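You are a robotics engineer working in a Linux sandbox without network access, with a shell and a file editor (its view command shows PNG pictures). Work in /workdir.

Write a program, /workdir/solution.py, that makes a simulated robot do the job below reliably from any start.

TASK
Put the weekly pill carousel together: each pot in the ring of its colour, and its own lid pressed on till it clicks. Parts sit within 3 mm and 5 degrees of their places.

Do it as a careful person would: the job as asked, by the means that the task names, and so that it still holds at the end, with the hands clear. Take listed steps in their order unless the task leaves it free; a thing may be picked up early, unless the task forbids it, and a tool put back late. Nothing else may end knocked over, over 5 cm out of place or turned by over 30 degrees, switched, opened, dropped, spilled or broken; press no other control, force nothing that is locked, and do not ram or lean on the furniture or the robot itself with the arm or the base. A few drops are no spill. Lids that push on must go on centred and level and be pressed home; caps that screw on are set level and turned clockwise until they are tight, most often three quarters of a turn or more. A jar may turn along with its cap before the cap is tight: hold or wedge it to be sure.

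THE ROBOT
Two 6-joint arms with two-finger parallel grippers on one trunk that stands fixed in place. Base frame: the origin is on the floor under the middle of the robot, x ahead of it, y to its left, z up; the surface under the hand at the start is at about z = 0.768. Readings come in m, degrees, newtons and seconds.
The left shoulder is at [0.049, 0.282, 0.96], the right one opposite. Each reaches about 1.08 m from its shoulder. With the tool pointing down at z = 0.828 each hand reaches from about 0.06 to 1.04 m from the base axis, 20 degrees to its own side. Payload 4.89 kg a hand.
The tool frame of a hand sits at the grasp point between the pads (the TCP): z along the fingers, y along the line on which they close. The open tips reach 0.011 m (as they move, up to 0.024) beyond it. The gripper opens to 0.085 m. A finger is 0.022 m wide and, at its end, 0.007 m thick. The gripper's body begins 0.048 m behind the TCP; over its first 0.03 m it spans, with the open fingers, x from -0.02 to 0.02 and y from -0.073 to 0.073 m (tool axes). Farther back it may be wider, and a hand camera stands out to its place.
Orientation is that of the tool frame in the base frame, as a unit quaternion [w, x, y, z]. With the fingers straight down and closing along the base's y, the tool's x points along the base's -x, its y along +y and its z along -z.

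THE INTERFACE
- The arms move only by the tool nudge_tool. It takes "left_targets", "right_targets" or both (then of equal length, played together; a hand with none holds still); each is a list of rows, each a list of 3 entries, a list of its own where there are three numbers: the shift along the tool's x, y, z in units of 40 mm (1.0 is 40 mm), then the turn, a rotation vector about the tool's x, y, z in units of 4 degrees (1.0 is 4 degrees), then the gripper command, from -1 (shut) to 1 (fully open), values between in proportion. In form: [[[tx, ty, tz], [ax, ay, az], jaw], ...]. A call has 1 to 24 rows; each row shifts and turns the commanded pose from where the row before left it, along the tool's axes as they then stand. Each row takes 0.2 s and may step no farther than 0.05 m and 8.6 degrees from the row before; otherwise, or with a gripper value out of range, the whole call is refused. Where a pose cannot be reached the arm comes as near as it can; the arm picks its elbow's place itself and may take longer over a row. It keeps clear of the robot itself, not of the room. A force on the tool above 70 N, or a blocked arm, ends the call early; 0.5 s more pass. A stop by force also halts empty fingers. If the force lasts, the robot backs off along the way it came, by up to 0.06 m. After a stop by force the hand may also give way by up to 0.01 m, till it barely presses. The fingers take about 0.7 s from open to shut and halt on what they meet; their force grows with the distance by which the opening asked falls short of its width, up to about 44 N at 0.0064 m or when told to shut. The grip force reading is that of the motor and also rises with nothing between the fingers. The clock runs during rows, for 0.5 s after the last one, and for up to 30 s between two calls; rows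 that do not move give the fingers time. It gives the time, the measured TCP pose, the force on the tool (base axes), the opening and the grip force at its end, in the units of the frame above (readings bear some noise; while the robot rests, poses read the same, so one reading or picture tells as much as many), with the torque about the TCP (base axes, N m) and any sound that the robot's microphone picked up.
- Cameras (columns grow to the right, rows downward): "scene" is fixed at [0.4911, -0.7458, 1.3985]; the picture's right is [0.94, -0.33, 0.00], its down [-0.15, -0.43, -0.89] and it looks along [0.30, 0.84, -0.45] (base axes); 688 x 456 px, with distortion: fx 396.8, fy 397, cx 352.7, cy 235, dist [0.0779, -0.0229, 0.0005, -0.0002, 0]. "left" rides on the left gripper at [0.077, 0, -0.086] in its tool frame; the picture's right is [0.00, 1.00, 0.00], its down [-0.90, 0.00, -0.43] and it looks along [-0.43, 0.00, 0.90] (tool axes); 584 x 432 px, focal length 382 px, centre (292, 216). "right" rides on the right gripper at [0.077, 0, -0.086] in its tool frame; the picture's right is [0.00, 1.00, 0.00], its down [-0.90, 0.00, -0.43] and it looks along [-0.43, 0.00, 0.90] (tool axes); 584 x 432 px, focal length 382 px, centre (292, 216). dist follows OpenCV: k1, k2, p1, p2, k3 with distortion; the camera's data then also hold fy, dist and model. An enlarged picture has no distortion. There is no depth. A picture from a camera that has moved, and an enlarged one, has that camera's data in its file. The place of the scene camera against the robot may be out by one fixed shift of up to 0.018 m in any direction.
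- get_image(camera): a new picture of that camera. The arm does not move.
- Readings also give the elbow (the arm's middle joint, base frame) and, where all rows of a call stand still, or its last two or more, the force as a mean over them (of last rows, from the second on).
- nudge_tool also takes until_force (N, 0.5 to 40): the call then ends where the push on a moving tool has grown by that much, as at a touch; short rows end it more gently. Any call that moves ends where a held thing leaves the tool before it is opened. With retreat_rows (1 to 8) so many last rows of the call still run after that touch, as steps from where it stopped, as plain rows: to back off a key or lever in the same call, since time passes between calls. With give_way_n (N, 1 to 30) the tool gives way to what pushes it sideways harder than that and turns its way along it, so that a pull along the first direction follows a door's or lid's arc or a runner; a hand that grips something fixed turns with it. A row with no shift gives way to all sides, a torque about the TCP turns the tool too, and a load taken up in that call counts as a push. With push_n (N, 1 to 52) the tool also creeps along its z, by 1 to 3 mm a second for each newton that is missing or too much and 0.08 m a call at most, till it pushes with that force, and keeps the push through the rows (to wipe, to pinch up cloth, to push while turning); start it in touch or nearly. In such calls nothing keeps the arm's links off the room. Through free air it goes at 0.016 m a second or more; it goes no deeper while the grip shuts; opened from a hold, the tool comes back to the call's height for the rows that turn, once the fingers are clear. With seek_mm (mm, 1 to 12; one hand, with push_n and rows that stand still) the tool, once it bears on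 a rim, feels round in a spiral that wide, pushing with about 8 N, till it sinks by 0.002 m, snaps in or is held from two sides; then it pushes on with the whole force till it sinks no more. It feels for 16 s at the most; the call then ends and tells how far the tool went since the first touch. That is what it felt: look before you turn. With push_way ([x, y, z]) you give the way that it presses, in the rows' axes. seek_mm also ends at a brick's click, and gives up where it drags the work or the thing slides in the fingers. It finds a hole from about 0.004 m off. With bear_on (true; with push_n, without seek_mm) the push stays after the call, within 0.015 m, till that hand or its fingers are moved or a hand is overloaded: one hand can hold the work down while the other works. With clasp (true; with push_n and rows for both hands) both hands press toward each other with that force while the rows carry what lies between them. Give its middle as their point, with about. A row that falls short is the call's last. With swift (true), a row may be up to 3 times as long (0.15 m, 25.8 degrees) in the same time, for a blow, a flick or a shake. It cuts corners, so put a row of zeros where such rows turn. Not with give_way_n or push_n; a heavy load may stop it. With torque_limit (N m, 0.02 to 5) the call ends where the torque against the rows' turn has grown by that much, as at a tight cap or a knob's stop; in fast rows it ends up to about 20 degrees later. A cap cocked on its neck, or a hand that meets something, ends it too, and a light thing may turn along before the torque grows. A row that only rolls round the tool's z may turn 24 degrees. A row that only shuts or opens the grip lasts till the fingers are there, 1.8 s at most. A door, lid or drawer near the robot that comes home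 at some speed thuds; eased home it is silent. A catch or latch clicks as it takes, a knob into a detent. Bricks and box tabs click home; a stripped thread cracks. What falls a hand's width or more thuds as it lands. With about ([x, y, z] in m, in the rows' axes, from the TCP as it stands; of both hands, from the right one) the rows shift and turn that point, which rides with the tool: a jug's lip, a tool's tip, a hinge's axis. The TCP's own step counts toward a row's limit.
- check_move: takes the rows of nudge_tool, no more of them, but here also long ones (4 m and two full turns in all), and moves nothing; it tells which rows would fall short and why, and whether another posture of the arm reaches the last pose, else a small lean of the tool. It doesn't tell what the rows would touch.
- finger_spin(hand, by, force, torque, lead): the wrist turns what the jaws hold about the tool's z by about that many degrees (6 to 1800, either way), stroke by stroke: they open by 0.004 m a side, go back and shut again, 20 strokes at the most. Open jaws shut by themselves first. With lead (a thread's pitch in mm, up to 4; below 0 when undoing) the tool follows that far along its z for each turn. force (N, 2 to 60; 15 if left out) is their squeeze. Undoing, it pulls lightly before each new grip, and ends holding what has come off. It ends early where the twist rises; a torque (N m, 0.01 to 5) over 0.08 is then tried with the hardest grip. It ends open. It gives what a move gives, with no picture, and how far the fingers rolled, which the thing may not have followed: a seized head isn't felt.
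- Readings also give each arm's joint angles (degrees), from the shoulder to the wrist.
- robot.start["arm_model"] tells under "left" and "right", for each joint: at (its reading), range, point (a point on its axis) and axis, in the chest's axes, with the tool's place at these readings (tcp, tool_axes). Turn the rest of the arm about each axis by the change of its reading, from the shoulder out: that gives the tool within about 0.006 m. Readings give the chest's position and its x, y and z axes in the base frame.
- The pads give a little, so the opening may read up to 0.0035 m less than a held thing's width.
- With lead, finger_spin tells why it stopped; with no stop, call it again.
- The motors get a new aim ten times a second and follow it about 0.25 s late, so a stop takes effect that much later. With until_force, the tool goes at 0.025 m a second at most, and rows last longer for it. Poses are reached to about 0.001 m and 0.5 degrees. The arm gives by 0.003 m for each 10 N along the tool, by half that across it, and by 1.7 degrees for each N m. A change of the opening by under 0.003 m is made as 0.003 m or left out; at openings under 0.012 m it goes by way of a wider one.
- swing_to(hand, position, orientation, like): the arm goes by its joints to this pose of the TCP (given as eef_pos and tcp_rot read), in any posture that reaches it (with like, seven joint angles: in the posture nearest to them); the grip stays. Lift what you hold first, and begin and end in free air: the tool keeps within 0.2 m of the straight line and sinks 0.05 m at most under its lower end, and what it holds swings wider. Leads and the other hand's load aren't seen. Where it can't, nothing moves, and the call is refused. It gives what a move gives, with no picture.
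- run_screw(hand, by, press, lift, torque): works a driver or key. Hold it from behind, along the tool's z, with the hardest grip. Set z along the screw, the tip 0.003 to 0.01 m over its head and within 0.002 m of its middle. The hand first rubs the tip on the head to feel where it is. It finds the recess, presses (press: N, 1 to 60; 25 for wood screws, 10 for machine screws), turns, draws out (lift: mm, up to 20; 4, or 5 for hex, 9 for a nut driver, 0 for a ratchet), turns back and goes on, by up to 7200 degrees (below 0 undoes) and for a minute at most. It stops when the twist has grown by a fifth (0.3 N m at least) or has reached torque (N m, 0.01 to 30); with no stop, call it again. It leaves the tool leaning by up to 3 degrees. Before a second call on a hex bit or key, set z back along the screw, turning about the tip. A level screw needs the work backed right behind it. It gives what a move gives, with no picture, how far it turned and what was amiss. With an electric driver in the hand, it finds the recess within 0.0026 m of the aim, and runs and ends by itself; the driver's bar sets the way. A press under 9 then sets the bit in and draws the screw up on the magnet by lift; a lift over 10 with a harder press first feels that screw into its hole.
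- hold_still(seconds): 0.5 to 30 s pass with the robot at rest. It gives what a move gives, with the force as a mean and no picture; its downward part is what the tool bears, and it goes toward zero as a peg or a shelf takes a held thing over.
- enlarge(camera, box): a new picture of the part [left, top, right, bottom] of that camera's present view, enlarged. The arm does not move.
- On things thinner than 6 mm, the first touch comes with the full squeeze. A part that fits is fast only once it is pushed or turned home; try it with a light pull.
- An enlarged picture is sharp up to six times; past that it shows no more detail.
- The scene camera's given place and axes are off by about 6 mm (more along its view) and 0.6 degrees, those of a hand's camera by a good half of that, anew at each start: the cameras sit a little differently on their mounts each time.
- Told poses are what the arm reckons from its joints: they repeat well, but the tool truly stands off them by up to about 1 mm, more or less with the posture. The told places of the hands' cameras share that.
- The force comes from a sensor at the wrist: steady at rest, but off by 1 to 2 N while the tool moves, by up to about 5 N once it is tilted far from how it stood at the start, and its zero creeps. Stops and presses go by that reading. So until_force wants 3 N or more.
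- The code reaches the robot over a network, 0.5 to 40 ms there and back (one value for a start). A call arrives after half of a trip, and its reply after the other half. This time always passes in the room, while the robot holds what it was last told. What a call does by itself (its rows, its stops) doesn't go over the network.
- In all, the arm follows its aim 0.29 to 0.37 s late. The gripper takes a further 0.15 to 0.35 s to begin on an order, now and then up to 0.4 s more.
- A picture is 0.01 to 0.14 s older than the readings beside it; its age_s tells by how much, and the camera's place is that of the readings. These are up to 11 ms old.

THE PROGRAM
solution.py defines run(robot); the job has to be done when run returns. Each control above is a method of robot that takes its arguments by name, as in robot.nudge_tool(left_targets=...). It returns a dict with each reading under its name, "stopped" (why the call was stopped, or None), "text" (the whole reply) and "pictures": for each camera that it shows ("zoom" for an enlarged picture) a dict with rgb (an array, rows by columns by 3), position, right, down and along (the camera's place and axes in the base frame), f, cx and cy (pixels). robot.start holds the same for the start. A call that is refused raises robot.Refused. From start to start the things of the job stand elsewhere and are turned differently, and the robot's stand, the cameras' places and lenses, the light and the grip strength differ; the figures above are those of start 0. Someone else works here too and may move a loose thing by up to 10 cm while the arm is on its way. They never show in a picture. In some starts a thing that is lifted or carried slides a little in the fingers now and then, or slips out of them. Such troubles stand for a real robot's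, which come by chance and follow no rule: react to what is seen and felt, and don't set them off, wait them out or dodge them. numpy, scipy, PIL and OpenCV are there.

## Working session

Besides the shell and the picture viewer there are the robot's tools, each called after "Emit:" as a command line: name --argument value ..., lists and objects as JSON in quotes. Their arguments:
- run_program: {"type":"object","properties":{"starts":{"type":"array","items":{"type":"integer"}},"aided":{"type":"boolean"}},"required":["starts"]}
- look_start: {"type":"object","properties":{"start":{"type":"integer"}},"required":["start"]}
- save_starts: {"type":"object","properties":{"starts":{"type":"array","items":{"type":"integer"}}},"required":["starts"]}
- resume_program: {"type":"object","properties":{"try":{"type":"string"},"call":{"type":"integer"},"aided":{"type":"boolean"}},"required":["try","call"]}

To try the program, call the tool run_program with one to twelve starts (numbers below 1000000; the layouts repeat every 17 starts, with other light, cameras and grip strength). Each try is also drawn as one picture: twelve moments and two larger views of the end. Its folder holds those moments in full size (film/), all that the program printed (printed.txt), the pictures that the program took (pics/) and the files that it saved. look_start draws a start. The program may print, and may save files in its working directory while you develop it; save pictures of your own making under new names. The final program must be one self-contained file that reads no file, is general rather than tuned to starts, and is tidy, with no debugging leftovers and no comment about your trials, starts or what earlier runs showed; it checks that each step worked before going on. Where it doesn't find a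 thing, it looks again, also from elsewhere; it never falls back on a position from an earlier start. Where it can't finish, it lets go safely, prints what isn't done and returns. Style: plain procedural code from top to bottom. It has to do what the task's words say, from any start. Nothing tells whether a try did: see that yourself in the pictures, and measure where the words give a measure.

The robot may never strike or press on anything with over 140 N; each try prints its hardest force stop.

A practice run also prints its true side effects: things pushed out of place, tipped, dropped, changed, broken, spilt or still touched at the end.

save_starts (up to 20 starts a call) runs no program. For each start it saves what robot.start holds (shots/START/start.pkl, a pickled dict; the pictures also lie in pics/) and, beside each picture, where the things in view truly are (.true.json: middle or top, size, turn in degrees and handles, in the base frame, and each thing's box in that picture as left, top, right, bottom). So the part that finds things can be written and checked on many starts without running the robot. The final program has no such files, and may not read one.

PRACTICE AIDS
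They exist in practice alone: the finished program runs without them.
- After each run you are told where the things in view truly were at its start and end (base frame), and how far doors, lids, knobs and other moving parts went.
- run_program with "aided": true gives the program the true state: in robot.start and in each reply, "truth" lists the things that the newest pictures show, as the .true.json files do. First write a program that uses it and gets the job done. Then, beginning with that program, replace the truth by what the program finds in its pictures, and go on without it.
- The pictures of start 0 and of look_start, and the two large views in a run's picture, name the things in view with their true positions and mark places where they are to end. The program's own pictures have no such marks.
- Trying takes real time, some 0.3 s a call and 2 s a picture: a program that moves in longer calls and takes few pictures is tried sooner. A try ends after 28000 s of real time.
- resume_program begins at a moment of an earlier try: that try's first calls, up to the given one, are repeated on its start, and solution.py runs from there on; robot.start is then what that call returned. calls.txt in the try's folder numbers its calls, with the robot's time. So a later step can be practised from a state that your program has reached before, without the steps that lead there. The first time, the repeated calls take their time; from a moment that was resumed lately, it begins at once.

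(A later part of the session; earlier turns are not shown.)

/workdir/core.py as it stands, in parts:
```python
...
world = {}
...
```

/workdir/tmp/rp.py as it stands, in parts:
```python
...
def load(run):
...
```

Emit:
run_program --starts '[0,2,3,4,7,9,10,11,14,15]'

```text
start 0: the program ran to its end; ended at 939 s after 566 calls; force stops 0; side effects: none; picture: runs/009_start0/film.png
truly, at the start (base frame, m): pill carousel base middle [0.789, 0.059, 0.783], turned -90.0 degrees; red pill pot middle [0.719, 0.269, 0.791], turned -90.0 degrees; orange pill pot middle [0.874, 0.218, 0.791], turned 174.0 degrees; yellow pill pot middle [0.88, 0.379, 0.791], turned 105.0 degrees; green pill pot middle [0.667, 0.199, 0.789], turned -3.0 degrees; blue pill pot middle [0.908, 0.313, 0.79], turned -38.0 degrees; purple pill pot middle [0.789, 0.199, 0.791], turned -90.0 degrees; pink pill pot middle [0.789, 0.269, 0.791], turned -90.0 degrees; red pot lid middle [0.728, -0.285, 0.776], turned 100.0 degrees; orange pot lid middle [0.72, -0.081, 0.779], turned -90.0 degrees; yellow pot lid middle [0.643, -0.126, 0.773], turned 53.0 degrees; green pot lid middle [0.845, -0.122, 0.779], turned 151.0 degrees; blue pot lid middle [0.742, -0.189, 0.779], turned -135.0 degrees; purple pot lid middle [0.887, -0.241, 0.779], turned 26.0 degrees; pink pot lid middle [0.636, -0.23, 0.773], turned 42.0 degrees; tablet middle [0.678, -0.367, 0.774], turned 0.0 degrees
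truly, at the end (base frame, m): pill carousel base middle [0.787, 0.059, 0.783], turned -90.0 degrees; red pill pot middle [0.844, 0.06, 0.799], turned -87.0 degrees; orange pill pot middle [0.823, 0.014, 0.799], turned -176.0 degrees; yellow pill pot middle [0.774, 0.002, 0.799], turned 51.0 degrees; green pill pot middle [0.735, 0.034, 0.799], turned -6.0 degrees; blue pill pot middle [0.734, 0.084, 0.799], turned -81.0 degrees; purple pill pot middle [0.773, 0.116, 0.799], turned -85.0 degrees; pink pill pot middle [0.926, 0.122, 0.786], turned 16.0 degrees; red pot lid middle [0.844, 0.06, 0.816], turned -180.0 degrees; orange pot lid middle [0.823, 0.014, 0.816], turned -65.0 degrees; yellow pot lid middle [0.774, 0.002, 0.816], turned 53.0 degrees; green pot lid middle [0.735, 0.034, 0.816], turned 107.0 degrees; blue pot lid middle [0.734, 0.084, 0.816], turned -86.0 degrees; purple pot lid middle [0.773, 0.116, 0.816], turned 62.0 degrees; pink pot lid middle [0.636, -0.23, 0.773], turned 42.0 degrees; tablet middle [0.678, -0.367, 0.774], turned 0.0 degrees
truly, parts that move: sunday lid turns from 0 (shut) to 115 (open) degrees: -0 at the start, -0 to -0 on the way, -0 at the end; hearing aid dryer start button slides from 0 (shut) to 3 (open) mm: -0 at the start, -0 to -0 on the way, -0 at the end; ultraviolet sanitiser start button slides from 0 (shut) to 3 (open) mm: -0 at the start, -0 to -0 on the way, -0 at the end; ultraviolet sanitiser lid turns from 0 (shut) to 105 (open) degrees: -0 at the start, -0 to -0 on the way, -0 at the end
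pink pot: stopped in row 12 (left hand): the held thing left the tool; the commanded pose is now the measured one
pink pot: the arm fell short of its aim
pink pot: the arm fell short of its aim
pink pot: the arm fell short of its aim
pink pot: the arm fell short of its aim
pink pot: the arm fell short of its aim
pink pot: the arm fell short of its aim
pink pot: the arm fell short of its aim
pink pot: the arm fell short of its aim
pink pot: the arm fell short of its aim
pink pot: the arm fell short of its aim
pink pot: the arm fell short of its aim
pink pot: the arm fell short of its aim
pink pot: the arm fell short of its aim
pink pot: the arm fell short of its aim
pink pot: the arm fell short of its aim
pink pot: the arm fell short of its aim
pink pot: the arm fell short of its aim
pink pot: the arm fell short of its aim
pink pot: the arm fell short of its aim
red lid: it is no longer where it was
Not done: pink pot, pink lid

start 2: the program ran to its end; ended at 791 s after 500 calls; force stops 0; side effects: none; picture: runs/009_start2/film.png
truly, at the start (base frame, m): pill carousel base middle [0.741, -0.001, 0.777], turned -89.0 degrees; red pill pot middle [0.668, 0.208, 0.785], turned -89.0 degrees; orange pill pot middle [0.809, 0.14, 0.785], turned -89.0 degrees; yellow pill pot middle [0.777, 0.321, 0.785], turned 37.0 degrees; green pill pot middle [0.612, 0.071, 0.782], turned -13.0 degrees; blue pill pot middle [0.855, 0.222, 0.783], turned -38.0 degrees; purple pill pot middle [0.739, 0.139, 0.785], turned -89.0 degrees; pink pill pot middle [0.738, 0.209, 0.785], turned -89.0 degrees; red pot lid middle [0.838, -0.212, 0.772], turned -15.0 degrees; orange pot lid middle [0.668, -0.303, 0.772], turned -51.0 degrees; yellow pot lid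 middle [0.744, -0.211, 0.772], turned -89.0 degrees; green pot lid middle [0.813, -0.14, 0.772], turned -89.0 degrees; blue pot lid middle [0.638, -0.224, 0.772], turned -103.0 degrees; purple pot lid middle [0.81, -0.288, 0.772], turned -152.0 degrees; pink pot lid middle [0.743, -0.141, 0.772], turned -89.0 degrees; water jug middle [0.753, 0.443, 0.828], turned 21.0 degrees
truly, at the end (base frame, m): pill carousel base middle [0.756, 0.025, 0.777], turned -89.0 degrees; red pill pot middle [0.813, 0.026, 0.793], turned -82.0 degrees; orange pill pot middle [0.792, -0.02, 0.793], turned -85.0 degrees; yellow pill pot middle [0.744, -0.032, 0.793], turned -16.0 degrees; green pill pot middle [0.704, -0.001, 0.793], turned -10.0 degrees; blue pill pot middle [0.703, 0.049, 0.793], turned -86.0 degrees; purple pill pot middle [0.741, 0.081, 0.793], turned -90.0 degrees; pink pill pot middle [0.791, 0.071, 0.793], turned -100.0 degrees; red pot lid middle [0.813, 0.026, 0.81], turned -84.0 degrees; orange pot lid middle [0.792, -0.02, 0.81], turned 57.0 degrees; yellow pot lid middle [0.744, -0.032, 0.81], turned -91.0 degrees; green pot lid middle [0.704, -0.001, 0.81], turned -136.0 degrees; blue pot lid middle [0.703, 0.049, 0.81], turned 3.0 degrees; purple pot lid middle [0.741, 0.081, 0.81], turned -91.0 degrees; pink pot lid middle [0.791, 0.071, 0.81], turned -114.0 degrees; water jug middle [0.753, 0.443, 0.828], turned 21.0 degrees
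truly, parts that move: ultraviolet sanitiser start button slides from 0 (shut) to 3 (open) mm: -0 at the start, -0 to -0 on the way, -0 at the end; tablet dispenser dose button slides from 0 (shut) to 3 (open) mm: -0 at the start, -0 to -0 on the way, -0 at the end; hearing aid dryer start button slides from 0 (shut) to 3 (open) mm: -0 at the start, -0 to -0 on the way, -0 at the end; ultraviolet sanitiser lid turns from 0 (shut) to 105 (open) degrees: -0 at the start, -0 to -0 on the way, -0 at the end; saturday lid turns from 0 (shut) to 115 (open) degrees: -0 at the start, -0 to -0 on the way, -0 at the end; sunday lid turns from 0 (shut) to 115 (open) degrees: -0 at the start, -0 to -0 on the way, -0 at the end
blue lid: it does not go into its seat
Every pot is in its ring and every lid has clicked on.

start 3: the program ran to its end; ended at 1005 s after 671 calls; force stops 0; side effects: none; picture: runs/009_start3/film.png
truly, at the start (base frame, m): pill carousel base middle [0.733, 0.055, 0.782], turned -89.0 degrees; red pill pot middle [0.66, 0.264, 0.79], turned -89.0 degrees; orange pill pot middle [0.801, 0.196, 0.79], turned -89.0 degrees; yellow pill pot middle [0.787, 0.35, 0.79], turned 4.0 degrees; green pill pot middle [0.542, 0.145, 0.784], turned 146.0 degrees; blue pill pot middle [0.847, 0.295, 0.789], turned -115.0 degrees; purple pill pot middle [0.731, 0.195, 0.79], turned -89.0 degrees; pink pill pot middle [0.73, 0.265, 0.79], turned -89.0 degrees; red pot lid middle [0.805, -0.154, 0.777], turned -89.0 degrees; orange pot lid middle [0.639, -0.249, 0.777], turned 35.0 degrees; yellow pot lid middle [0.735, -0.155, 0.777], turned -89.0 degrees; green pot lid middle [0.833, -0.275, 0.776], turned 96.0 degrees; blue pot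 lid middle [0.713, -0.216, 0.777], turned 91.0 degrees; purple pot lid middle [0.673, -0.146, 0.777], turned -16.0 degrees; pink pot lid middle [0.734, -0.085, 0.777], turned -89.0 degrees; water jug middle [0.747, 0.498, 0.834], turned 21.0 degrees
truly, at the end (base frame, m): pill carousel base middle [0.728, 0.056, 0.782], turned -90.0 degrees; red pill pot middle [0.786, 0.056, 0.798], turned -91.0 degrees; orange pill pot middle [0.764, 0.011, 0.798], turned -74.0 degrees; yellow pill pot middle [0.715, 0.0, 0.798], turned -53.0 degrees; green pill pot middle [0.675, 0.031, 0.798], turned 147.0 degrees; blue pill pot middle [0.676, 0.082, 0.798], turned -169.0 degrees; purple pill pot middle [0.716, 0.113, 0.798], turned -88.0 degrees; pink pill pot middle [0.764, 0.101, 0.798], turned -107.0 degrees; red pot lid middle [0.786, 0.056, 0.815], turned -25.0 degrees; orange pot lid middle [0.764, 0.011, 0.815], turned 111.0 degrees; yellow pot lid middle [0.715, 0.0, 0.815], turned -87.0 degrees; green pot lid middle [0.675, 0.031, 0.815], turned 109.0 degrees; blue pot lid middle [0.676, 0.082, 0.815], turned 17.0 degrees; purple pot lid middle [0.716, 0.113, 0.815], turned -18.0 degrees; pink pot lid middle [0.764, 0.101, 0.815], turned -104.0 degrees; water jug middle [0.747, 0.498, 0.834], turned 21.0 degrees
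truly, parts that move: ultraviolet sanitiser start button slides from 0 (shut) to 3 (open) mm: -0 at the start, -0 to -0 on the way, -0 at the end; tablet dispenser dose button slides from 0 (shut) to 3 (open) mm: -0 at the start, -0 to -0 on the way, -0 at the end; hearing aid dryer start button slides from 0 (shut) to 3 (open) mm: -0 at the start, -0 to -0 on the way, -0 at the end; ultraviolet sanitiser lid turns from 0 (shut) to 105 (open) degrees: -0 at the start, -0 to -0 on the way, -0 at the end; sunday lid turns from 0 (shut) to 115 (open) degrees: -0 at the start, -0 to -0 on the way, -0 at the end
blue lid: it does not go into its seat
blue lid: it does not go into its seat
blue lid: it does not go into its seat
blue lid: it does not go into its seat
blue lid: it does not go into its seat
Every pot is in its ring and every lid has clicked on.

start 4: the program ran to its end; ended at 713 s after 438 calls; force stops 0; side effects: none; picture: runs/009_start4/film.png
truly, at the start (base frame, m): pill carousel base middle [0.816, 0.029, 0.786], turned -85.0 degrees; red pill pot middle [0.726, 0.231, 0.794], turned -85.0 degrees; orange pill pot middle [0.872, 0.175, 0.794], turned -85.0 degrees; yellow pill pot middle [0.873, 0.326, 0.794], turned 1.0 degrees; green pill pot middle [0.733, 0.162, 0.794], turned -85.0 degrees; blue pill pot middle [0.866, 0.245, 0.794], turned -85.0 degrees; purple pill pot middle [0.803, 0.168, 0.794], turned -85.0 degrees; pink pill pot middle [0.796, 0.238, 0.794], turned -85.0 degrees; red pot lid middle [0.904, -0.206, 0.781], turned -79.0 degrees; orange pot lid middle [0.759, -0.117, 0.781], turned -85.0 degrees; yellow pot lid middle [0.805, -0.185, 0.781], turned -138.0 degrees; green pot lid middle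 [0.899, -0.104, 0.781], turned -85.0 degrees; blue pot lid middle [0.809, -0.259, 0.781], turned -146.0 degrees; purple pot lid middle [0.897, -0.287, 0.781], turned -79.0 degrees; pink pot lid middle [0.686, -0.244, 0.775], turned 110.0 degrees; folded glasses middle [0.492, 0.661, 0.79], turned -45.0 degrees
truly, at the end (base frame, m): pill carousel base middle [0.812, 0.029, 0.786], turned -85.0 degrees; red pill pot middle [0.869, 0.035, 0.802], turned -86.0 degrees; orange pill pot middle [0.852, -0.013, 0.802], turned -68.0 degrees; yellow pill pot middle [0.804, -0.028, 0.802], turned -47.0 degrees; green pill pot middle [0.762, 0.0, 0.802], turned -83.0 degrees; blue pill pot middle [0.758, 0.05, 0.802], turned -123.0 degrees; purple pill pot middle [0.794, 0.084, 0.802], turned -85.0 degrees; pink pill pot middle [0.844, 0.078, 0.802], turned -96.0 degrees; red pot lid middle [0.869, 0.035, 0.819], turned 6.0 degrees; orange pot lid middle [0.852, -0.013, 0.819], turned -52.0 degrees; yellow pot lid middle [0.804, -0.028, 0.819], turned -138.0 degrees; green pot lid middle [0.762, 0.0, 0.819], turned -117.0 degrees; blue pot lid middle [0.758, 0.05, 0.819], turned -92.0 degrees; purple pot lid middle [0.794, 0.084, 0.819], turned -29.0 degrees; pink pot lid middle [0.844, 0.078, 0.819], turned 103.0 degrees; folded glasses middle [0.492, 0.661, 0.79], turned -45.0 degrees
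truly, parts that move: sunday lid turns from 0 (shut) to 115 (open) degrees: -0 at the start, -0 to -0 on the way, -0 at the end; ultraviolet sanitiser start button slides from 0 (shut) to 3 (open) mm: -0 at the start, -0 to -0 on the way, -0 at the end; hearing aid dryer start button slides from 0 (shut) to 3 (open) mm: -0 at the start, -0 to -0 on the way, -0 at the end
blue lid: it is not in the fingers
Every pot is in its ring and every lid has clicked on.

start 7: the program ran to its end; ended at 663 s after 423 calls; force stops 0; side effects: none; picture: runs/009_start7/film.png
truly, at the start (base frame, m): pill carousel base middle [0.733, 0.126, 0.784], turned -86.0 degrees; red pill pot middle [0.647, 0.33, 0.792], turned -86.0 degrees; orange pill pot middle [0.667, 0.277, 0.792], turned 16.0 degrees; yellow pill pot middle [0.77, 0.402, 0.792], turned 9.0 degrees; green pill pot middle [0.58, 0.277, 0.786], turned -98.0 degrees; blue pill pot middle [0.832, 0.408, 0.79], turned 63.0 degrees; purple pill pot middle [0.722, 0.266, 0.792], turned -86.0 degrees; pink pill pot middle [0.716, 0.336, 0.792], turned -86.0 degrees; red pot lid middle [0.803, -0.05, 0.78], turned 180.0 degrees; orange pot lid middle [0.666, -0.18, 0.78], turned 152.0 degrees; yellow pot lid middle [0.863, -0.191, 0.778], turned 154.0 degrees; green pot lid middle [0.595, -0.092, 0.774], turned 142.0 degrees; blue pot lid middle [0.679, -0.089, 0.78], turned -86.0 degrees; purple pot lid middle [0.736, -0.162, 0.78], turned 76.0 degrees; pink pot lid middle [0.743, -0.013, 0.78], turned -86.0 degrees; water jug middle [0.718, 0.57, 0.836], turned 24.0 degrees
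truly, at the end (base frame, m): pill carousel base middle [0.727, 0.128, 0.784], turned -86.0 degrees; red pill pot middle [0.784, 0.132, 0.8], turned -77.0 degrees; orange pill pot middle [0.765, 0.085, 0.8], turned 33.0 degrees; yellow pill pot middle [0.717, 0.071, 0.8], turned -44.0 degrees; green pill pot middle [0.676, 0.1, 0.8], turned -97.0 degrees; blue pill pot middle [0.673, 0.15, 0.8], turned -9.0 degrees; purple pill pot middle [0.71, 0.184, 0.8], turned -91.0 degrees; pink pill pot middle [0.76, 0.175, 0.8], turned -98.0 degrees; red pot lid middle [0.784, 0.132, 0.817], turned -112.0 degrees; orange pot lid middle [0.765, 0.085, 0.817], turned -117.0 degrees; yellow pot lid middle [0.717, 0.071, 0.817], turned -162.0 degrees; green pot lid middle [0.676, 0.1, 0.817], turned 104.0 degrees; blue pot lid middle [0.673, 0.15, 0.817], turned -30.0 degrees; purple pot lid middle [0.71, 0.184, 0.817], turned 127.0 degrees; pink pot lid middle [0.76, 0.175, 0.817], turned -106.0 degrees; water jug middle [0.718, 0.57, 0.836], turned 24.0 degrees
truly, parts that move: ultraviolet sanitiser start button slides from 0 (shut) to 3 (open) mm: -0 at the start, -0 to -0 on the way, -0 at the end; wednesday lid turns from 0 (shut) to 115 (open) degrees: -0 at the start, -0 to -0 on the way, -0 at the end; tablet dispenser dose button slides from 0 (shut) to 3 (open) mm: -0 at the start, -0 to -0 on the way, -0 at the end; sunday lid turns from 0 (shut) to 115 (open) degrees: -0 at the start, -0 to -0 on the way, -0 at the end; hearing aid dryer start button slides from 0 (shut) to 3 (open) mm: -0 at the start, -0 to -0 on the way, -0 at the end
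Every pot is in its ring and every lid has clicked on.

start 9: the program ran to its end; ended at 677 s after 425 calls; force stops 0; side effects: none; picture: runs/009_start9/film.png
truly, at the start (base frame, m): pill carousel base middle [0.769, 0.034, 0.789], turned -87.0 degrees; red pill pot middle [0.687, 0.24, 0.797], turned -87.0 degrees; orange pill pot middle [0.785, 0.188, 0.797], turned -167.0 degrees; yellow pill pot middle [0.822, 0.32, 0.797], turned -41.0 degrees; green pill pot middle [0.605, 0.176, 0.791], turned 39.0 degrees; blue pill pot middle [0.827, 0.248, 0.797], turned -87.0 degrees; purple pill pot middle [0.719, 0.183, 0.797], turned -84.0 degrees; pink pill pot middle [0.757, 0.244, 0.797], turned -87.0 degrees; red pot lid middle [0.88, -0.238, 0.784], turned -149.0 degrees; orange pot lid middle [0.707, -0.11, 0.784], turned -87.0 degrees; yellow pot lid middle [0.874, -0.168, 0.784], turned 100.0 degrees; green pot lid middle [0.757, -0.234, 0.784], turned -85.0 degrees; blue pot lid middle [0.632, -0.2, 0.778], turned -106.0 degrees; purple pot lid middle [0.689, -0.273, 0.784], turned 118.0 degrees; pink pot lid middle [0.777, -0.106, 0.784], turned -87.0 degrees; tablet middle [0.68, -0.397, 0.78], turned 3.0 degrees
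truly, at the end (base frame, m): pill carousel base middle [0.766, 0.035, 0.789], turned -87.0 degrees; red pill pot middle [0.824, 0.038, 0.805], turned -90.0 degrees; orange pill pot middle [0.803, -0.009, 0.805], turned -154.0 degrees; yellow pill pot middle [0.756, -0.022, 0.805], turned -92.0 degrees; green pill pot middle [0.715, 0.008, 0.805], turned 39.0 degrees; blue pill pot middle [0.712, 0.057, 0.805], turned -133.0 degrees; purple pill pot middle [0.75, 0.091, 0.805], turned -87.0 degrees; pink pill pot middle [0.799, 0.082, 0.805], turned -97.0 degrees; red pot lid middle [0.824, 0.038, 0.822], turned -37.0 degrees; orange pot lid middle [0.803, -0.009, 0.822], turned -59.0 degrees; yellow pot lid middle [0.756, -0.022, 0.822], turned 97.0 degrees; green pot lid middle [0.715, 0.008, 0.822], turned -82.0 degrees; blue pot lid middle [0.712, 0.057, 0.822], turned -50.0 degrees; purple pot lid middle [0.75, 0.091, 0.822], turned -171.0 degrees; pink pot lid middle [0.799, 0.082, 0.822], turned -113.0 degrees; tablet middle [0.68, -0.397, 0.78], turned 3.0 degrees
truly, parts that move: ultraviolet sanitiser start button slides from 0 (shut) to 3 (open) mm: -0 at the start, -0 to -0 on the way, -0 at the end; sunday lid turns from 0 (shut) to 115 (open) degrees: -0 at the start, -0 to -0 on the way, -0 at the end; hearing aid dryer start button slides from 0 (shut) to 3 (open) mm: -0 at the start, -0 to -0 on the way, -0 at the end
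Every pot is in its ring and every lid has clicked on.

start 10: the program ran to its end; ended at 699 s after 440 calls; force stops 0; side effects: none; picture: runs/009_start10/film.png
truly, at the start (base frame, m): pill carousel base middle [0.74, 0.04, 0.789], turned -90.0 degrees; red pill pot middle [0.669, 0.249, 0.797], turned -90.0 degrees; orange pill pot middle [0.809, 0.18, 0.797], turned -90.0 degrees; yellow pill pot middle [0.817, 0.378, 0.795], turned 86.0 degrees; green pill pot middle [0.611, 0.176, 0.793], turned -25.0 degrees; blue pill pot middle [0.809, 0.25, 0.797], turned -90.0 degrees; purple pill pot middle [0.745, 0.208, 0.797], turned -85.0 degrees; pink pill pot middle [0.858, 0.309, 0.795], turned -83.0 degrees; red pot lid middle [0.807, -0.128, 0.784], turned -41.0 degrees; orange pot lid middle [0.64, -0.256, 0.784], turned -179.0 degrees; yellow pot lid middle [0.696, -0.269, 0.784], turned 3.0 degrees; green pot lid middle [0.765, -0.283, 0.784], turned 78.0 degrees; blue pot lid middle [0.621, -0.179, 0.782], turned -23.0 degrees; purple pot lid middle [0.832, -0.256, 0.784], turned -179.0 degrees; pink pot lid middle [0.74, -0.1, 0.784], turned -90.0 degrees; tablet middle [0.622, -0.383, 0.779], turned 0.0 degrees
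truly, at the end (base frame, m): pill carousel base middle [0.736, 0.039, 0.789], turned -89.0 degrees; red pill pot middle [0.794, 0.039, 0.805], turned -95.0 degrees; orange pill pot middle [0.773, -0.006, 0.805], turned -80.0 degrees; yellow pill pot middle [0.723, -0.018, 0.805], turned 13.0 degrees; green pill pot middle [0.684, 0.013, 0.805], turned -29.0 degrees; blue pill pot middle [0.683, 0.063, 0.805], turned -51.0 degrees; purple pill pot middle [0.723, 0.095, 0.805], turned -86.0 degrees; pink pill pot middle [0.771, 0.085, 0.805], turned -104.0 degrees; red pot lid middle [0.794, 0.039, 0.821], turned 28.0 degrees; orange pot lid middle [0.773, -0.006, 0.821], turned -100.0 degrees; yellow pot lid middle [0.723, -0.018, 0.821], turned 66.0 degrees; green pot lid middle [0.684, 0.013, 0.821], turned 106.0 degrees; blue pot lid middle [0.683, 0.063, 0.821], turned 28.0 degrees; purple pot lid middle [0.723, 0.095, 0.821], turned -144.0 degrees; pink pot lid middle [0.771, 0.085, 0.821], turned -122.0 degrees; tablet middle [0.622, -0.383, 0.779], turned 0.0 degrees
truly, parts that move: ultraviolet sanitiser lid turns from 0 (shut) to 105 (open) degrees: -0 at the start, -0 to -0 on the way, -0 at the end; ultraviolet sanitiser start button slides from 0 (shut) to 3 (open) mm: -0 at the start, -0 to -0 on the way, -0 at the end; tablet dispenser dose button slides from 0 (shut) to 3 (open) mm: -0 at the start, -0 to -0 on the way, -0 at the end; hearing aid dryer start button slides from 0 (shut) to 3 (open) mm: -0 at the start, -0 to -0 on the way, -0 at the end; sunday lid turns from 0 (shut) to 115 (open) degrees: -0 at the start, -0 to -0 on the way, -0 at the end
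red pot: it is not in the fingers
Every pot is in its ring and every lid has clicked on.

start 11: the program ran to its end; ended at 689 s after 445 calls; force stops 0; side effects: none; picture: runs/009_start11/film.png
truly, at the start (base frame, m): pill carousel base middle [0.782, 0.002, 0.781], turned -87.0 degrees; red pill pot middle [0.7, 0.208, 0.789], turned -87.0 degrees; orange pill pot middle [0.844, 0.146, 0.789], turned -87.0 degrees; yellow pill pot middle [0.805, 0.329, 0.789], turned 95.0 degrees; green pill pot middle [0.621, 0.104, 0.783], turned -32.0 degrees; blue pill pot middle [0.876, 0.274, 0.789], turned -34.0 degrees; purple pill pot middle [0.614, 0.192, 0.783], turned 57.0 degrees; pink pill pot middle [0.77, 0.212, 0.789], turned -87.0 degrees; red pot lid middle [0.864, -0.204, 0.776], turned -87.0 degrees; orange pot lid middle [0.667, -0.202, 0.774], turned 126.0 degrees; yellow pot lid middle [0.745, -0.222, 0.776], turned 27.0 degrees; green pot lid middle [0.86, -0.134, 0.776], turned -87.0 degrees; blue pot lid middle [0.898, -0.28, 0.776], turned 165.0 degrees; purple pot lid middle [0.78, -0.29, 0.776], turned 41.0 degrees; pink pot lid middle [0.707, -0.308, 0.776], turned 56.0 degrees; water jug middle [0.777, 0.446, 0.832], turned 23.0 degrees
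truly, at the end (base frame, m): pill carousel base middle [0.78, 0.001, 0.781], turned -87.0 degrees; red pill pot middle [0.837, 0.005, 0.797], turned -89.0 degrees; orange pill pot middle [0.818, -0.043, 0.797], turned -64.0 degrees; yellow pill pot middle [0.769, -0.056, 0.797], turned 37.0 degrees; green pill pot middle [0.729, -0.026, 0.797], turned -29.0 degrees; blue pill pot middle [0.726, 0.024, 0.797], turned -86.0 degrees; purple pill pot middle [0.764, 0.058, 0.797], turned 57.0 degrees; pink pill pot middle [0.813, 0.049, 0.797], turned -100.0 degrees; red pot lid middle [0.837, 0.005, 0.814], turned -147.0 degrees; orange pot lid middle [0.818, -0.043, 0.814], turned 170.0 degrees; yellow pot lid middle [0.769, -0.056, 0.814], turned 28.0 degrees; green pot lid middle [0.729, -0.026, 0.814], turned -126.0 degrees; blue pot lid middle [0.726, 0.024, 0.814], turned -103.0 degrees; purple pot lid middle [0.764, 0.058, 0.814], turned 105.0 degrees; pink pot lid middle [0.813, 0.049, 0.814], turned 119.0 degrees; water jug middle [0.777, 0.446, 0.832], turned 23.0 degrees
truly, parts that move: ultraviolet sanitiser start button slides from 0 (shut) to 3 (open) mm: -0 at the start, -0 to -0 on the way, -0 at the end; sunday lid turns from 0 (shut) to 115 (open) degrees: -0 at the start, -0 to -0 on the way, -0 at the end; top tablet drawer slides from 0 (shut) to 380 (open) mm: 0 at the start, 0 to 0 on the way, 0 at the end; hearing aid dryer start button slides from 0 (shut) to 3 (open) mm: -0 at the start, -0 to -0 on the way, -0 at the end
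orange lid: it is no longer where it was
Every pot is in its ring and every lid has clicked on.

start 14: the program ran to its end; ended at 671 s after 437 calls; force stops 0; side effects: none; picture: runs/009_start14/film.png
truly, at the start (base frame, m): pill carousel base middle [0.776, -0.061, 0.779], turned -87.0 degrees; red pill pot middle [0.694, 0.144, 0.787], turned -87.0 degrees; orange pill pot middle [0.838, 0.083, 0.787], turned -87.0 degrees; yellow pill pot middle [0.854, 0.226, 0.787], turned -70.0 degrees; green pill pot middle [0.698, 0.075, 0.787], turned -87.0 degrees; blue pill pot middle [0.88, 0.162, 0.786], turned -134.0 degrees; purple pill pot middle [0.768, 0.079, 0.787], turned -87.0 degrees; pink pill pot middle [0.764, 0.149, 0.787], turned -87.0 degrees; red pot lid middle [0.848, -0.24, 0.775], turned 12.0 degrees; orange pot lid middle [0.714, -0.205, 0.775], turned -87.0 degrees; yellow pot lid middle [0.732, -0.276, 0.775], turned -6.0 degrees; green pot lid middle [0.875, -0.345, 0.775], turned -98.0 degrees; blue pot lid middle [0.637, -0.263, 0.769], turned -44.0 degrees; purple pot lid middle [0.776, -0.351, 0.775], turned 99.0 degrees; pink pot lid middle [0.784, -0.201, 0.775], turned -87.0 degrees; water jug middle [0.769, 0.382, 0.831], turned 23.0 degrees
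truly, at the end (base frame, m): pill carousel base middle [0.771, -0.057, 0.779], turned -86.0 degrees; red pill pot middle [0.828, -0.053, 0.795], turned -85.0 degrees; orange pill pot middle [0.81, -0.1, 0.795], turned -150.0 degrees; yellow pill pot middle [0.762, -0.114, 0.795], turned -123.0 degrees; green pill pot middle [0.72, -0.085, 0.795], turned -82.0 degrees; blue pill pot middle [0.717, -0.035, 0.795], turned 175.0 degrees; purple pill pot middle [0.754, -0.002, 0.795], turned -86.0 degrees; pink pill pot middle [0.804, -0.009, 0.795], turned -98.0 degrees; red pot lid middle [0.828, -0.053, 0.812], turned -53.0 degrees; orange pot lid middle [0.81, -0.1, 0.812], turned -51.0 degrees; yellow pot lid middle [0.762, -0.114, 0.812], turned -8.0 degrees; green pot lid middle [0.72, -0.085, 0.812], turned -94.0 degrees; blue pot lid middle [0.717, -0.035, 0.812], turned 22.0 degrees; purple pot lid middle [0.754, -0.002, 0.812], turned -173.0 degrees; pink pot lid middle [0.804, -0.009, 0.812], turned -103.0 degrees; water jug middle [0.769, 0.382, 0.831], turned 23.0 degrees
truly, parts that move: ultraviolet sanitiser start button slides from 0 (shut) to 3 (open) mm: -0 at the start, -0 to -0 on the way, -0 at the end; sunday lid turns from 0 (shut) to 115 (open) degrees: -0 at the start, -0 to -0 on the way, -0 at the end; ultraviolet sanitiser lid turns from 0 (shut) to 105 (open) degrees: -0 at the start, -0 to -0 on the way, -0 at the end; hearing aid dryer start button slides from 0 (shut) to 3 (open) mm: -0 at the start, -0 to -0 on the way, -0 at the end
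Every pot is in its ring and every lid has clicked on.

start 15: the program ran to its end; ended at 823 s after 509 calls; force stops 0; side effects: none; picture: runs/009_start15/film.png
truly, at the start (base frame, m): pill carousel base middle [0.71, -0.181, 0.786], turned -96.0 degrees; red pill pot middle [0.663, 0.035, 0.794], turned -96.0 degrees; orange pill pot middle [0.795, -0.05, 0.794], turned -96.0 degrees; yellow pill pot middle [0.802, 0.085, 0.794], turned 173.0 degrees; green pill pot middle [0.605, -0.015, 0.792], turned 172.0 degrees; blue pill pot middle [0.803, 0.02, 0.794], turned -96.0 degrees; purple pill pot middle [0.725, -0.042, 0.794], turned -96.0 degrees; pink pill pot middle [0.733, 0.027, 0.794], turned -96.0 degrees; red pot lid middle [0.639, -0.531, 0.776], turned -13.0 degrees; orange pot lid middle [0.625, -0.313, 0.782], turned -96.0 degrees; yellow pot lid middle [0.622, -0.453, 0.782], turned -138.0 degrees; green pot lid middle [0.7, -0.367, 0.782], turned -104.0 degrees; blue pot lid middle [0.617, -0.382, 0.782], turned -96.0 degrees; purple pot lid middle [0.708, -0.512, 0.782], turned 82.0 degrees; pink pot lid middle [0.536, -0.389, 0.776], turned -103.0 degrees; sunday lid middle [0.692, -0.568, 0.794], turned to -0.0 degrees (shut 0.0, open 115.0)
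truly, at the end (base frame, m): pill carousel base middle [0.706, -0.182, 0.786], turned -96.0 degrees; red pill pot middle [0.763, -0.188, 0.802], turned -91.0 degrees; orange pill pot middle [0.736, -0.231, 0.802], turned -86.0 degrees; yellow pill pot middle [0.687, -0.236, 0.802], turned 67.0 degrees; green pill pot middle [0.651, -0.201, 0.802], turned 168.0 degrees; blue pill pot middle [0.656, -0.152, 0.802], turned -64.0 degrees; purple pill pot middle [0.698, -0.125, 0.802], turned -94.0 degrees; pink pill pot middle [0.746, -0.14, 0.802], turned -114.0 degrees; red pot lid middle [0.763, -0.188, 0.819], turned 122.0 degrees; orange pot lid middle [0.736, -0.231, 0.819], turned -83.0 degrees; yellow pot lid middle [0.687, -0.236, 0.819], turned -143.0 degrees; green pot lid middle [0.651, -0.201, 0.819], turned -155.0 degrees; blue pot lid middle [0.656, -0.152, 0.819], turned -54.0 degrees; purple pot lid middle [0.698, -0.125, 0.819], turned 128.0 degrees; pink pot lid middle [0.746, -0.14, 0.819], turned -130.0 degrees; sunday lid middle [0.692, -0.568, 0.794], turned to -0.0 degrees (shut 0.0, open 115.0)
truly, parts that move: sunday lid turns from 0 (shut) to 115 (open) degrees: -0 at the start, -0 to -0 on the way, -0 at the end; hearing aid dryer start button slides from 0 (shut) to 3 (open) mm: -0 at the start, -0 to -0 on the way, -0 at the end; ultraviolet sanitiser start button slides from 0 (shut) to 3 (open) mm: -0 at the start, -0 to -0 on the way, -0 at the end; top tablet drawer slides from 0 (shut) to 380 (open) mm: 0 at the start, 0 to 0 on the way, 0 at the end; top hearing drawer slides from 0 (shut) to 380 (open) mm: 0 at the start, 0 to 0 on the way, 0 at the end
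red pot: it is no longer where it was
yellow pot: it does not go into its seat
Every pot is in its ring and every lid has clicked on.
```

```bash
cd /workdir; echo ==0; grep -m2 -B7 -A3 "RAISED" runs/009_start0/dbg.txt | cut -c1-260; echo ==3;  grep -m1 -B16 -A3 "RAISED" runs/009_start3/dbg.txt | cut -c1-200; echo ==2;  grep -m1 -B9 -A1 "RAISED" runs/009_start2/dbg.txt | cut -c1-200; echo ==15;  grep -B12 -A1 "RAISED Trouble('it does not" runs/009_start15/dbg.txt | cut -c1-200; for s in 4 10; do echo ==$s; grep -m1 -B6 -A4 "RAISED" runs/009_start$s/dbg.txt | cut -c1-200; done
```

```text
==0
[156] inspect (pot,pink,[789.2 268.5 792.4]) -> <pink pot [789.6 268.8 791.6] ax[-0.1 -0.  57.3]> 
[156] locate (pot,pink) -> <pink pot [789.6 268.8 791.6] ax[-0.1 -0.  57.3]> 
[156] plan (<pink pot [789.6 268.8 791.6] ax[-0.1 -0.  57.3]>) -> (left,<pink pot [ 0.   0.  26.1] ax[  0.    0.  -57.3]>,<pink pot [823.2 104.2 799.6] ax[-0.1  0.2 57.3]>,True) 
[160] feel_to (left,yaw1lean0,0.004) -> False off[ 0.6  0.  -0.2]
[161] feel_to (left,yaw1lean0,0.002) -> False off[-0.1  0.4 -0. ]
[163] take (left) -> None AT [789.6 268.7 791.5] w0.036 t262.2
[164]    robot: ['stopped in row 12 (left hand): the held thing left the tool; the commanded pose is now the measured one'] [-0.5, 0.4, 0.2] [0.8533, 0.096, 0.8872] 265.3
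[164] insert (left,pot,pink) RAISED Trouble('stopped in row 12 (left hand): the held thing left the tool; the commanded pose is now the measured one')
[168] recover () -> None 
[174] inspect (pot,pink,[853.1  96.1 787.6]) -> <pink pot [926.2 122.2 785.9] ax[-15.6  55.1  -0.3]> 
[180] inspect (pot,pink,[926.2 122.2 785.9]) -> <pink pot [926.  122.1 786.1] ax[-15.3  55.2  -0.1]> 
[180] locate (pot,pink) -> <pink pot [926.  122.1 786.1] ax[-15.3  55.2  -0.1]> 
[180] plan (<pink pot [926.  122.1 786.1] ax[-15.3  55.2  -0.1]>) -> (left,<pink pot [-5.8  0.  24. ] ax[ 36.8   0.  -43.9]>,<pink pot [606.7   0.  785.3] ax[ 0.   0.  57.3]>,False) 
[181]    robot: ['the left forearm leant on something, up to 47 N', 'hardest press of base, trunk or arm so far: 47 N'] [4.6, -1.3, 1.0] [0.92, 0.1421, 0.8539] 290.9
[181] take (left,<pink pot [-5.8  0.  24. ] ax[ 36.8   0.  -43.9]>,<pink pot [926.  122.1 786.1] ax[-15.3  55.2  -0.1]>) RAISED Trouble('the arm fell short of its aim')
[182]    robot: ['the left forearm leant on something, up to 48 N', 'hardest press of base, trunk or arm so far: 48 N'] [4.2, -1.3, 1.3] [0.9185, 0.1421, 0.8547] 292.1
[182] recover () -> None 
[183]    robot: ['the left forearm leant on something, up to 21 N', 'hardest press of base, trunk or arm so far: 48 N'] [-2.1, -1.1, 0.6] [0.8383, 0.0528, 0.9457] 296.8
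==3
[368] feel_to (right,yaw51lean3,0.004) -> False off[ 0.1  0.1 -0.9]
[369] see_hold <blue lid [-1.2  0.7 20.2] ax[  1.6   3.9 -57.1]>
[369] see_seat (right,lid,blue) -> <blue lid [675.8  81.6 813.5] ax[-0.6  0.4 57.3]> 
[369]   offsets blue lid [ 1.1 -1.1  5.2]
[371] see_hold <blue lid [-0.3 -0.3 19.2] ax[  1.9  -1.1 -57.3]>
[371] see_seat (right,lid,blue) -> <blue lid [675.9  81.9 813.4] ax[-0.6  0.5 57.3]> 
[373] feel_to (right,yaw52lean3,0.004) -> False off[ 0.1  0.1 -0.4]
[374] see_hold <blue lid [-1.5  0.7 20. ] ax[  1.9   3.9 -57.1]>
[374] see_seat (right,lid,blue) -> <blue lid [675.8  81.8 813.7] ax[-0.7  0.4 57.3]> 
[374]   offsets blue lid [ 1.5 -0.8  5. ]
[376] see_hold <blue lid [-0.1 -0.2 19.4] ax[  2.2  -1.1 -57.2]>
[376] see_seat (right,lid,blue) -> <blue lid [675.9  81.7 813.4] ax[-0.7  0.5 57.3]> 
[378] feel_to (right,yaw50lean3,0.004) -> False off[-0.2 -0.  -0.4]
[379] see_hold <blue lid [-1.2  0.8 19.9] ax[  2.1   3.3 -57.2]>
[379] see_seat (right,lid,blue) -> <blue lid [675.6  81.8 813.5] ax[-0.7  0.4 57.3]> 
[379]   offsets blue lid [ 1.4 -0.5  4.4]
[379] insert (right,lid,blue) RAISED Trouble('it does not go into its seat')
[383] feel_to (right,yaw50lean3,0.002) -> True off[-0.1  1.1 12.9]
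[386] recover () -> None 
[390] inspect (lid,blue,[567.8 -58.9 785.4]) -> <blue lid [567.7 -60.8 769.7] ax[ 3.2 -0.  57.2]> 
==2
[380] see_hold <blue lid [-1.2  0.8 20.4] ax[ -0.1   3.6 -57.2]>
[380] see_seat (right,lid,blue) -> <blue lid [702.4  48.1 809.1] ax[-0.2  0.3 57.3]> 
[380]   offsets blue lid [ 1.1 -1.2  3.8]
[382] see_hold <blue lid [-0.3 -0.  19.2] ax[  1.3  -0.2 -57.3]>
[382] see_seat (right,lid,blue) -> <blue lid [702.6  48.8 809.2] ax[-0.2  0.3 57.3]> 
[384] feel_to (right,yaw53lean2,0.004) -> False off[ 0.6 -0.1  0.4]
[385] see_hold <blue lid [-1.1  0.7 20. ] ax[  0.2   4.  -57.2]>
[385] see_seat (right,lid,blue) -> <blue lid [702.3  48.  809.2] ax[-0.2  0.3 57.3]> 
[385]   offsets blue lid [ 1.  -0.7  4.4]
[385] insert (right,lid,blue) RAISED Trouble('it does not go into its seat')
[389] feel_to (right,yaw52lean2,0.002) -> True off[ 1.2  0.5 12.2]
==15
[134] see_hold <yellow pot [ 2.3 -0.2 27.1] ax[-11.5  -1.7 -56.1]>
[134] see_seat (left,pot,yellow) -> <yellow pot [ 689.2 -236.1  801.7] ax[-0.2  0.  57.3]> 
[136] feel_to (left,yaw1lean12,0.004) -> False off[ 0.3 -0.3 -1. ]
[137] see_hold <yellow pot [ 2.  -0.3 27.2] ax[-14.9  -0.  -55.3]>
[137] see_seat (left,pot,yellow) -> <yellow pot [ 690.1 -236.3  801.5] ax[-0.3  0.  57.3]> 
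[137]   offsets yellow pot [ 0.4 -0.1  3.9]
[139] see_hold <yellow pot [ 2.  -0.4 26.6] ax[-11.4  -1.5 -56.1]>
[139] see_seat (left,pot,yellow) -> <yellow pot [ 689.4 -236.4  801.9] ax[-0.2  0.  57.3]> 
[141] feel_to (left,yaw-1lean12,0.004) -> False off[-0.1 -0.4 -0.1]
[142] see_hold <yellow pot [ 1.7  0.  26.9] ax[-15.   -0.  -55.3]>
[142] see_seat (left,pot,yellow) -> <yellow pot [ 690.2 -236.3  801.7] ax[-0.3  0.  57.3]> 
[142]   offsets yellow pot [ 0.5 -0.3  4. ]
[142] insert (left,pot,yellow) RAISED Trouble('it does not go into its seat')
[146] feel_to (left,yaw-0lean12,0.002) -> True off[-0.1  0.8 15.4]
==4
[320] assemble (lid,green) -> None 
[324] inspect (lid,blue,[ 809.1 -258.7  778.7]) -> <blue lid [ 809.3 -259.2  779.4] ax[ 2.2 -0.5 57.3]> 
[324] locate (lid,blue) -> <blue lid [ 809.3 -259.2  779.4] ax[ 2.2 -0.5 57.3]> 
[324] plan (<blue lid [ 809.3 -259.2  779.4] ax[ 2.2 -0.5 57.3]>) -> (right,<blue lid [ 0.   0.  18.5] ax[  0.    0.  -57.3]>,<blue lid [757.8  49.4 817.1] ax[-0.1 -0.3 57.3]>,True) 
[328] feel_to (right,yaw-49lean2,0.004) -> False off[0.1 0.  0.1]
[329] feel_to (right,yaw-49lean2,0.002) -> False off[-0.9 -0.6 -0.1]
[330] take (right,<blue lid [ 0.   0.  18.5] ax[  0.    0.  -57.3]>,<blue lid [ 809.3 -259.2  779.4] ax[ 2.2 -0.5 57.3]>) RAISED Trouble('it is not in the fingers')
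[334] recover () -> None 
[338] inspect (lid,blue,[ 809.9 -259.1  789.2]) -> <blue lid [ 860.4 -202.   779.8] ax[ 2.4 -0.1 57.3]> 
[342] inspect (lid,blue,[ 860.4 -202.   779.8]) -> <blue lid [ 860.4 -202.1  780.3] ax[ 2.6 -0.4 57.2]> 
[342] locate (lid,blue) -> <blue lid [ 860.4 -202.1  780.3] ax[ 2.6 -0.4 57.2]> 
==10
[47] mount_error (((V,A),(V,A),(V,A),(V,A))) -> ([ 3.6  0.6 -2.6  2.2  3.2  0.7],A,0.0004057) 
[51] inspect (pot,red,[668.3 250.  797. ]) -> <red pot [668.7 249.9 797.2] ax[-0.6 -0.  57.3]> 
[51] locate (pot,red) -> <red pot [668.7 249.9 797.2] ax[-0.6 -0.  57.3]> 
[51] plan (<red pot [668.7 249.9 797.2] ax[-0.6 -0.  57.3]>) -> (left,<red pot [ 0.   0.  26.1] ax[  0.    0.  -57.3]>,<red pot [798.   40.5 802.6] ax[-0.  -0.1 57.3]>,True) 
[55] feel_to (left,yaw-2lean0,0.004) -> False off[-0.1  0.5 -0.1]
[56] feel_to (left,yaw-2lean0,0.002) -> False off[-0.1  0.9 -0.1]
[57] take (left,<red pot [ 0.   0.  26.1] ax[  0.    0.  -57.3]>,<red pot [668.7 249.9 797.2] ax[-0.6 -0.  57.3]>) RAISED Trouble('it is not in the fingers')
[61] recover () -> None 
[65] inspect (pot,red,[669.4 250.3 791.5]) -> <red pot [664.3 196.3 796.8] ax[-0.2 -0.1 57.3]> 
[69] inspect (pot,red,[664.3 196.3 796.8]) -> <red pot [664.2 196.  796.7] ax[-0.2  0.1 57.3]> 
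[69] locate (pot,red) -> <red pot [664.2 196.  796.7] ax[-0.2  0.1 57.3]> 
```

```bash
cd /workdir && ls runs/009_start0/film; cat > tmp/a.py <<'E'
from rp import *
shots,rec=load('009_start0')
np.set_printoptions(precision=3,suppress=True)
m=world['start']['arm_model']['left']
for k in m: print(k,np.array(m[k]))
for i in (163,177,179,181,182,183,185):
    r=rec[i-1][2]
    print(i,r.get('left_joint angles'),r.get('left_elbow'),r.get('left_eef_pos'), Rotation.from_quat(np.roll(r['left_tcp_rot'],-1)).as_matrix()[:,2])
print(rec[180][2]['text'][:1500]); print(rec[180][2].keys())
E
cd tmp; python3 a.py; grep -l "leant" ../runs/00[789]*/dbg.txt; sed -n '/def stretch/,/^def /p' ../dev_motion.py
```

```text
00_0s.png
01_35s.png
02_72s.png
03_111s.png
04_159s.png
05_223s.png
06_314s.png
07_437s.png
08_605s.png
09_710s.png
10_832s.png
11_939s.png
at [ 4.61 -5.06  0.   98.31 93.29 90.    4.63]
range [[-170.  170.]
 [ -95.  112.]
 [   0.    0.]
 [   2.  164.]
 [ -66.  273.]
 [-170.  170.]
 [-175.  175.]]
point [[0.06  0.42  0.   ]
 [0.049 0.282 0.   ]
 [0.049 0.282 0.   ]
 [0.022 0.416 0.423]
 [0.412 0.385 0.401]
 [0.402 0.258 0.401]
 [0.502 0.25  0.301]]
axis [[ 0.     0.    -1.   ]
 [ 0.08   0.997  0.   ]
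 [ 0.     0.     0.   ]
 [ 0.08   0.997  0.   ]
 [-0.08  -0.997  0.   ]
 [ 0.997 -0.08   0.001]
 [-0.001  0.     1.   ]]
slides [False False False False False False False]
tcp [0.502 0.25  0.159]
tool_axes [[-1.    -0.    -0.001]
 [-0.     1.    -0.   ]
 [ 0.001 -0.    -1.   ]]
163 [1.3, 43.1, 0.0, 76.0, 119.1, 90.0, 1.9] [0.3501, 0.406, 1.2699] [0.7898, 0.2687, 0.8377] [ 0.  0. -1.]
177 [9.9, 46.7, 0.0, 52.0, 110.5, 88.0, 10.1] [0.3641, 0.36, 1.2508] [0.8672, 0.1351, 0.9754] [ 0.195 -0.07  -0.978]
179 [-5.6, 49.8, 0.0, 52.8, 103.4, 56.0, -1.4] [0.384, 0.444, 1.235] [0.8922, 0.2301, 0.9502] [ 0.067 -0.556 -0.828]
181 [-1.9, 58.5, 0.0, 66.1, 151.3, 44.6, -71.0] [0.422, 0.4252, 1.182] [0.92, 0.1421, 0.8539] [ 0.341 -0.701 -0.627]
182 [-1.9, 58.2, 0.0, 66.4, 150.8, 44.6, -71.0] [0.4211, 0.4249, 1.1841] [0.9185, 0.1421, 0.8547] [ 0.334 -0.702 -0.629]
183 [24.0, 52.9, 0.0, 48.9, 112.4, 118.4, 18.3] [0.367, 0.2759, 1.2159] [0.8383, 0.0528, 0.9457] [ 0.342  0.368 -0.865]
185 [9.9, 46.6, 0.0, 52.1, 110.6, 88.2, 10.3] [0.3631, 0.36, 1.2521] [0.8668, 0.1355, 0.9758] [ 0.197 -0.065 -0.978]
time_s: 290.9
left_eef_pos: [0.92, 0.1421, 0.8539]
left_tcp_rot: [0.395, 0.582, 0.689, -0.175]
left_force: [4.6, -1.3, 1.0]
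left_ft_torque: [0.27, 0.43, -0.39]
left_grip_width: 0.0444
left_finger_force: 0.0
left_joint angles: [-1.9, 58.5, 0.0, 66.1, 151.3, 44.6, -71.0]
left_elbow: [0.422, 0.4252, 1.182]
right_eef_pos: [0.4194, -0.5009, 1.0271]
right_tcp_rot: [0.003, 0.002, 1.0, 0.001]
right_force: [-0.1, 0.1, 0.0]
right_ft_torque: [0.01, 0.0, -0.01]
right_grip_width: 0.0853
right_finger_force: 0.1
right_joint angles: [-33.9, -18.9, 0.0, 122.6, 104.0, 89.9, -33.7]
right_elbow: [-0.0498, -0.3379, 1.3623]
left joints allow a turn about the tool's z of: [100.0, -240.0]
the left forearm leant on something, up to 47 N
chest position: [-0.001, -0.0007, 0.96]
chest axes: [[1.0, 0.0, 0.0013], [0.0, 1.0, 0.0007], [-0.0013, -0.0007, 1.0]]
hardest press of base, trunk or arm so far: 47 N
dict_keys(['stopped', 'text', 'time_s', 'left_eef_pos', 'left_tcp_rot', 'left_force', 'left_ft_torque', 'left_grip_width', 'left_finger_force', 'left_joint angles', 'left_elbow', 'right_eef_pos', 'right_tcp_rot', 'right_force', 'right_ft_torque', 'right_grip_width', 'right_finger_force', 'right_joint angles', 'right_elbow', "left joints allow a turn about the tool's z of", 'the left forearm leant on something, up to 47 N', 'chest position', 'chest axes', 'hardest press of base, trunk or arm so far', 'pictures'])
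../runs/009_start0/dbg.txt
def stretch(h,p,R):
    s=1 if h=='left' else -1
    w=p-0.242*R[:,2]-[0.06,0.42*s,0.96]
    a=np.arctan2(w[1],w[0])+s*np.arcsin(0.134/np.hypot(w[0],w[1]))
    n=np.array([-np.sin(a),np.cos(a),0])
    f=unit(np.cross(R[:,2],n))
    return np.linalg.norm(w+s*0.134*n-0.1*f)
def viewpose(h,T,d,yaw,lean):
```

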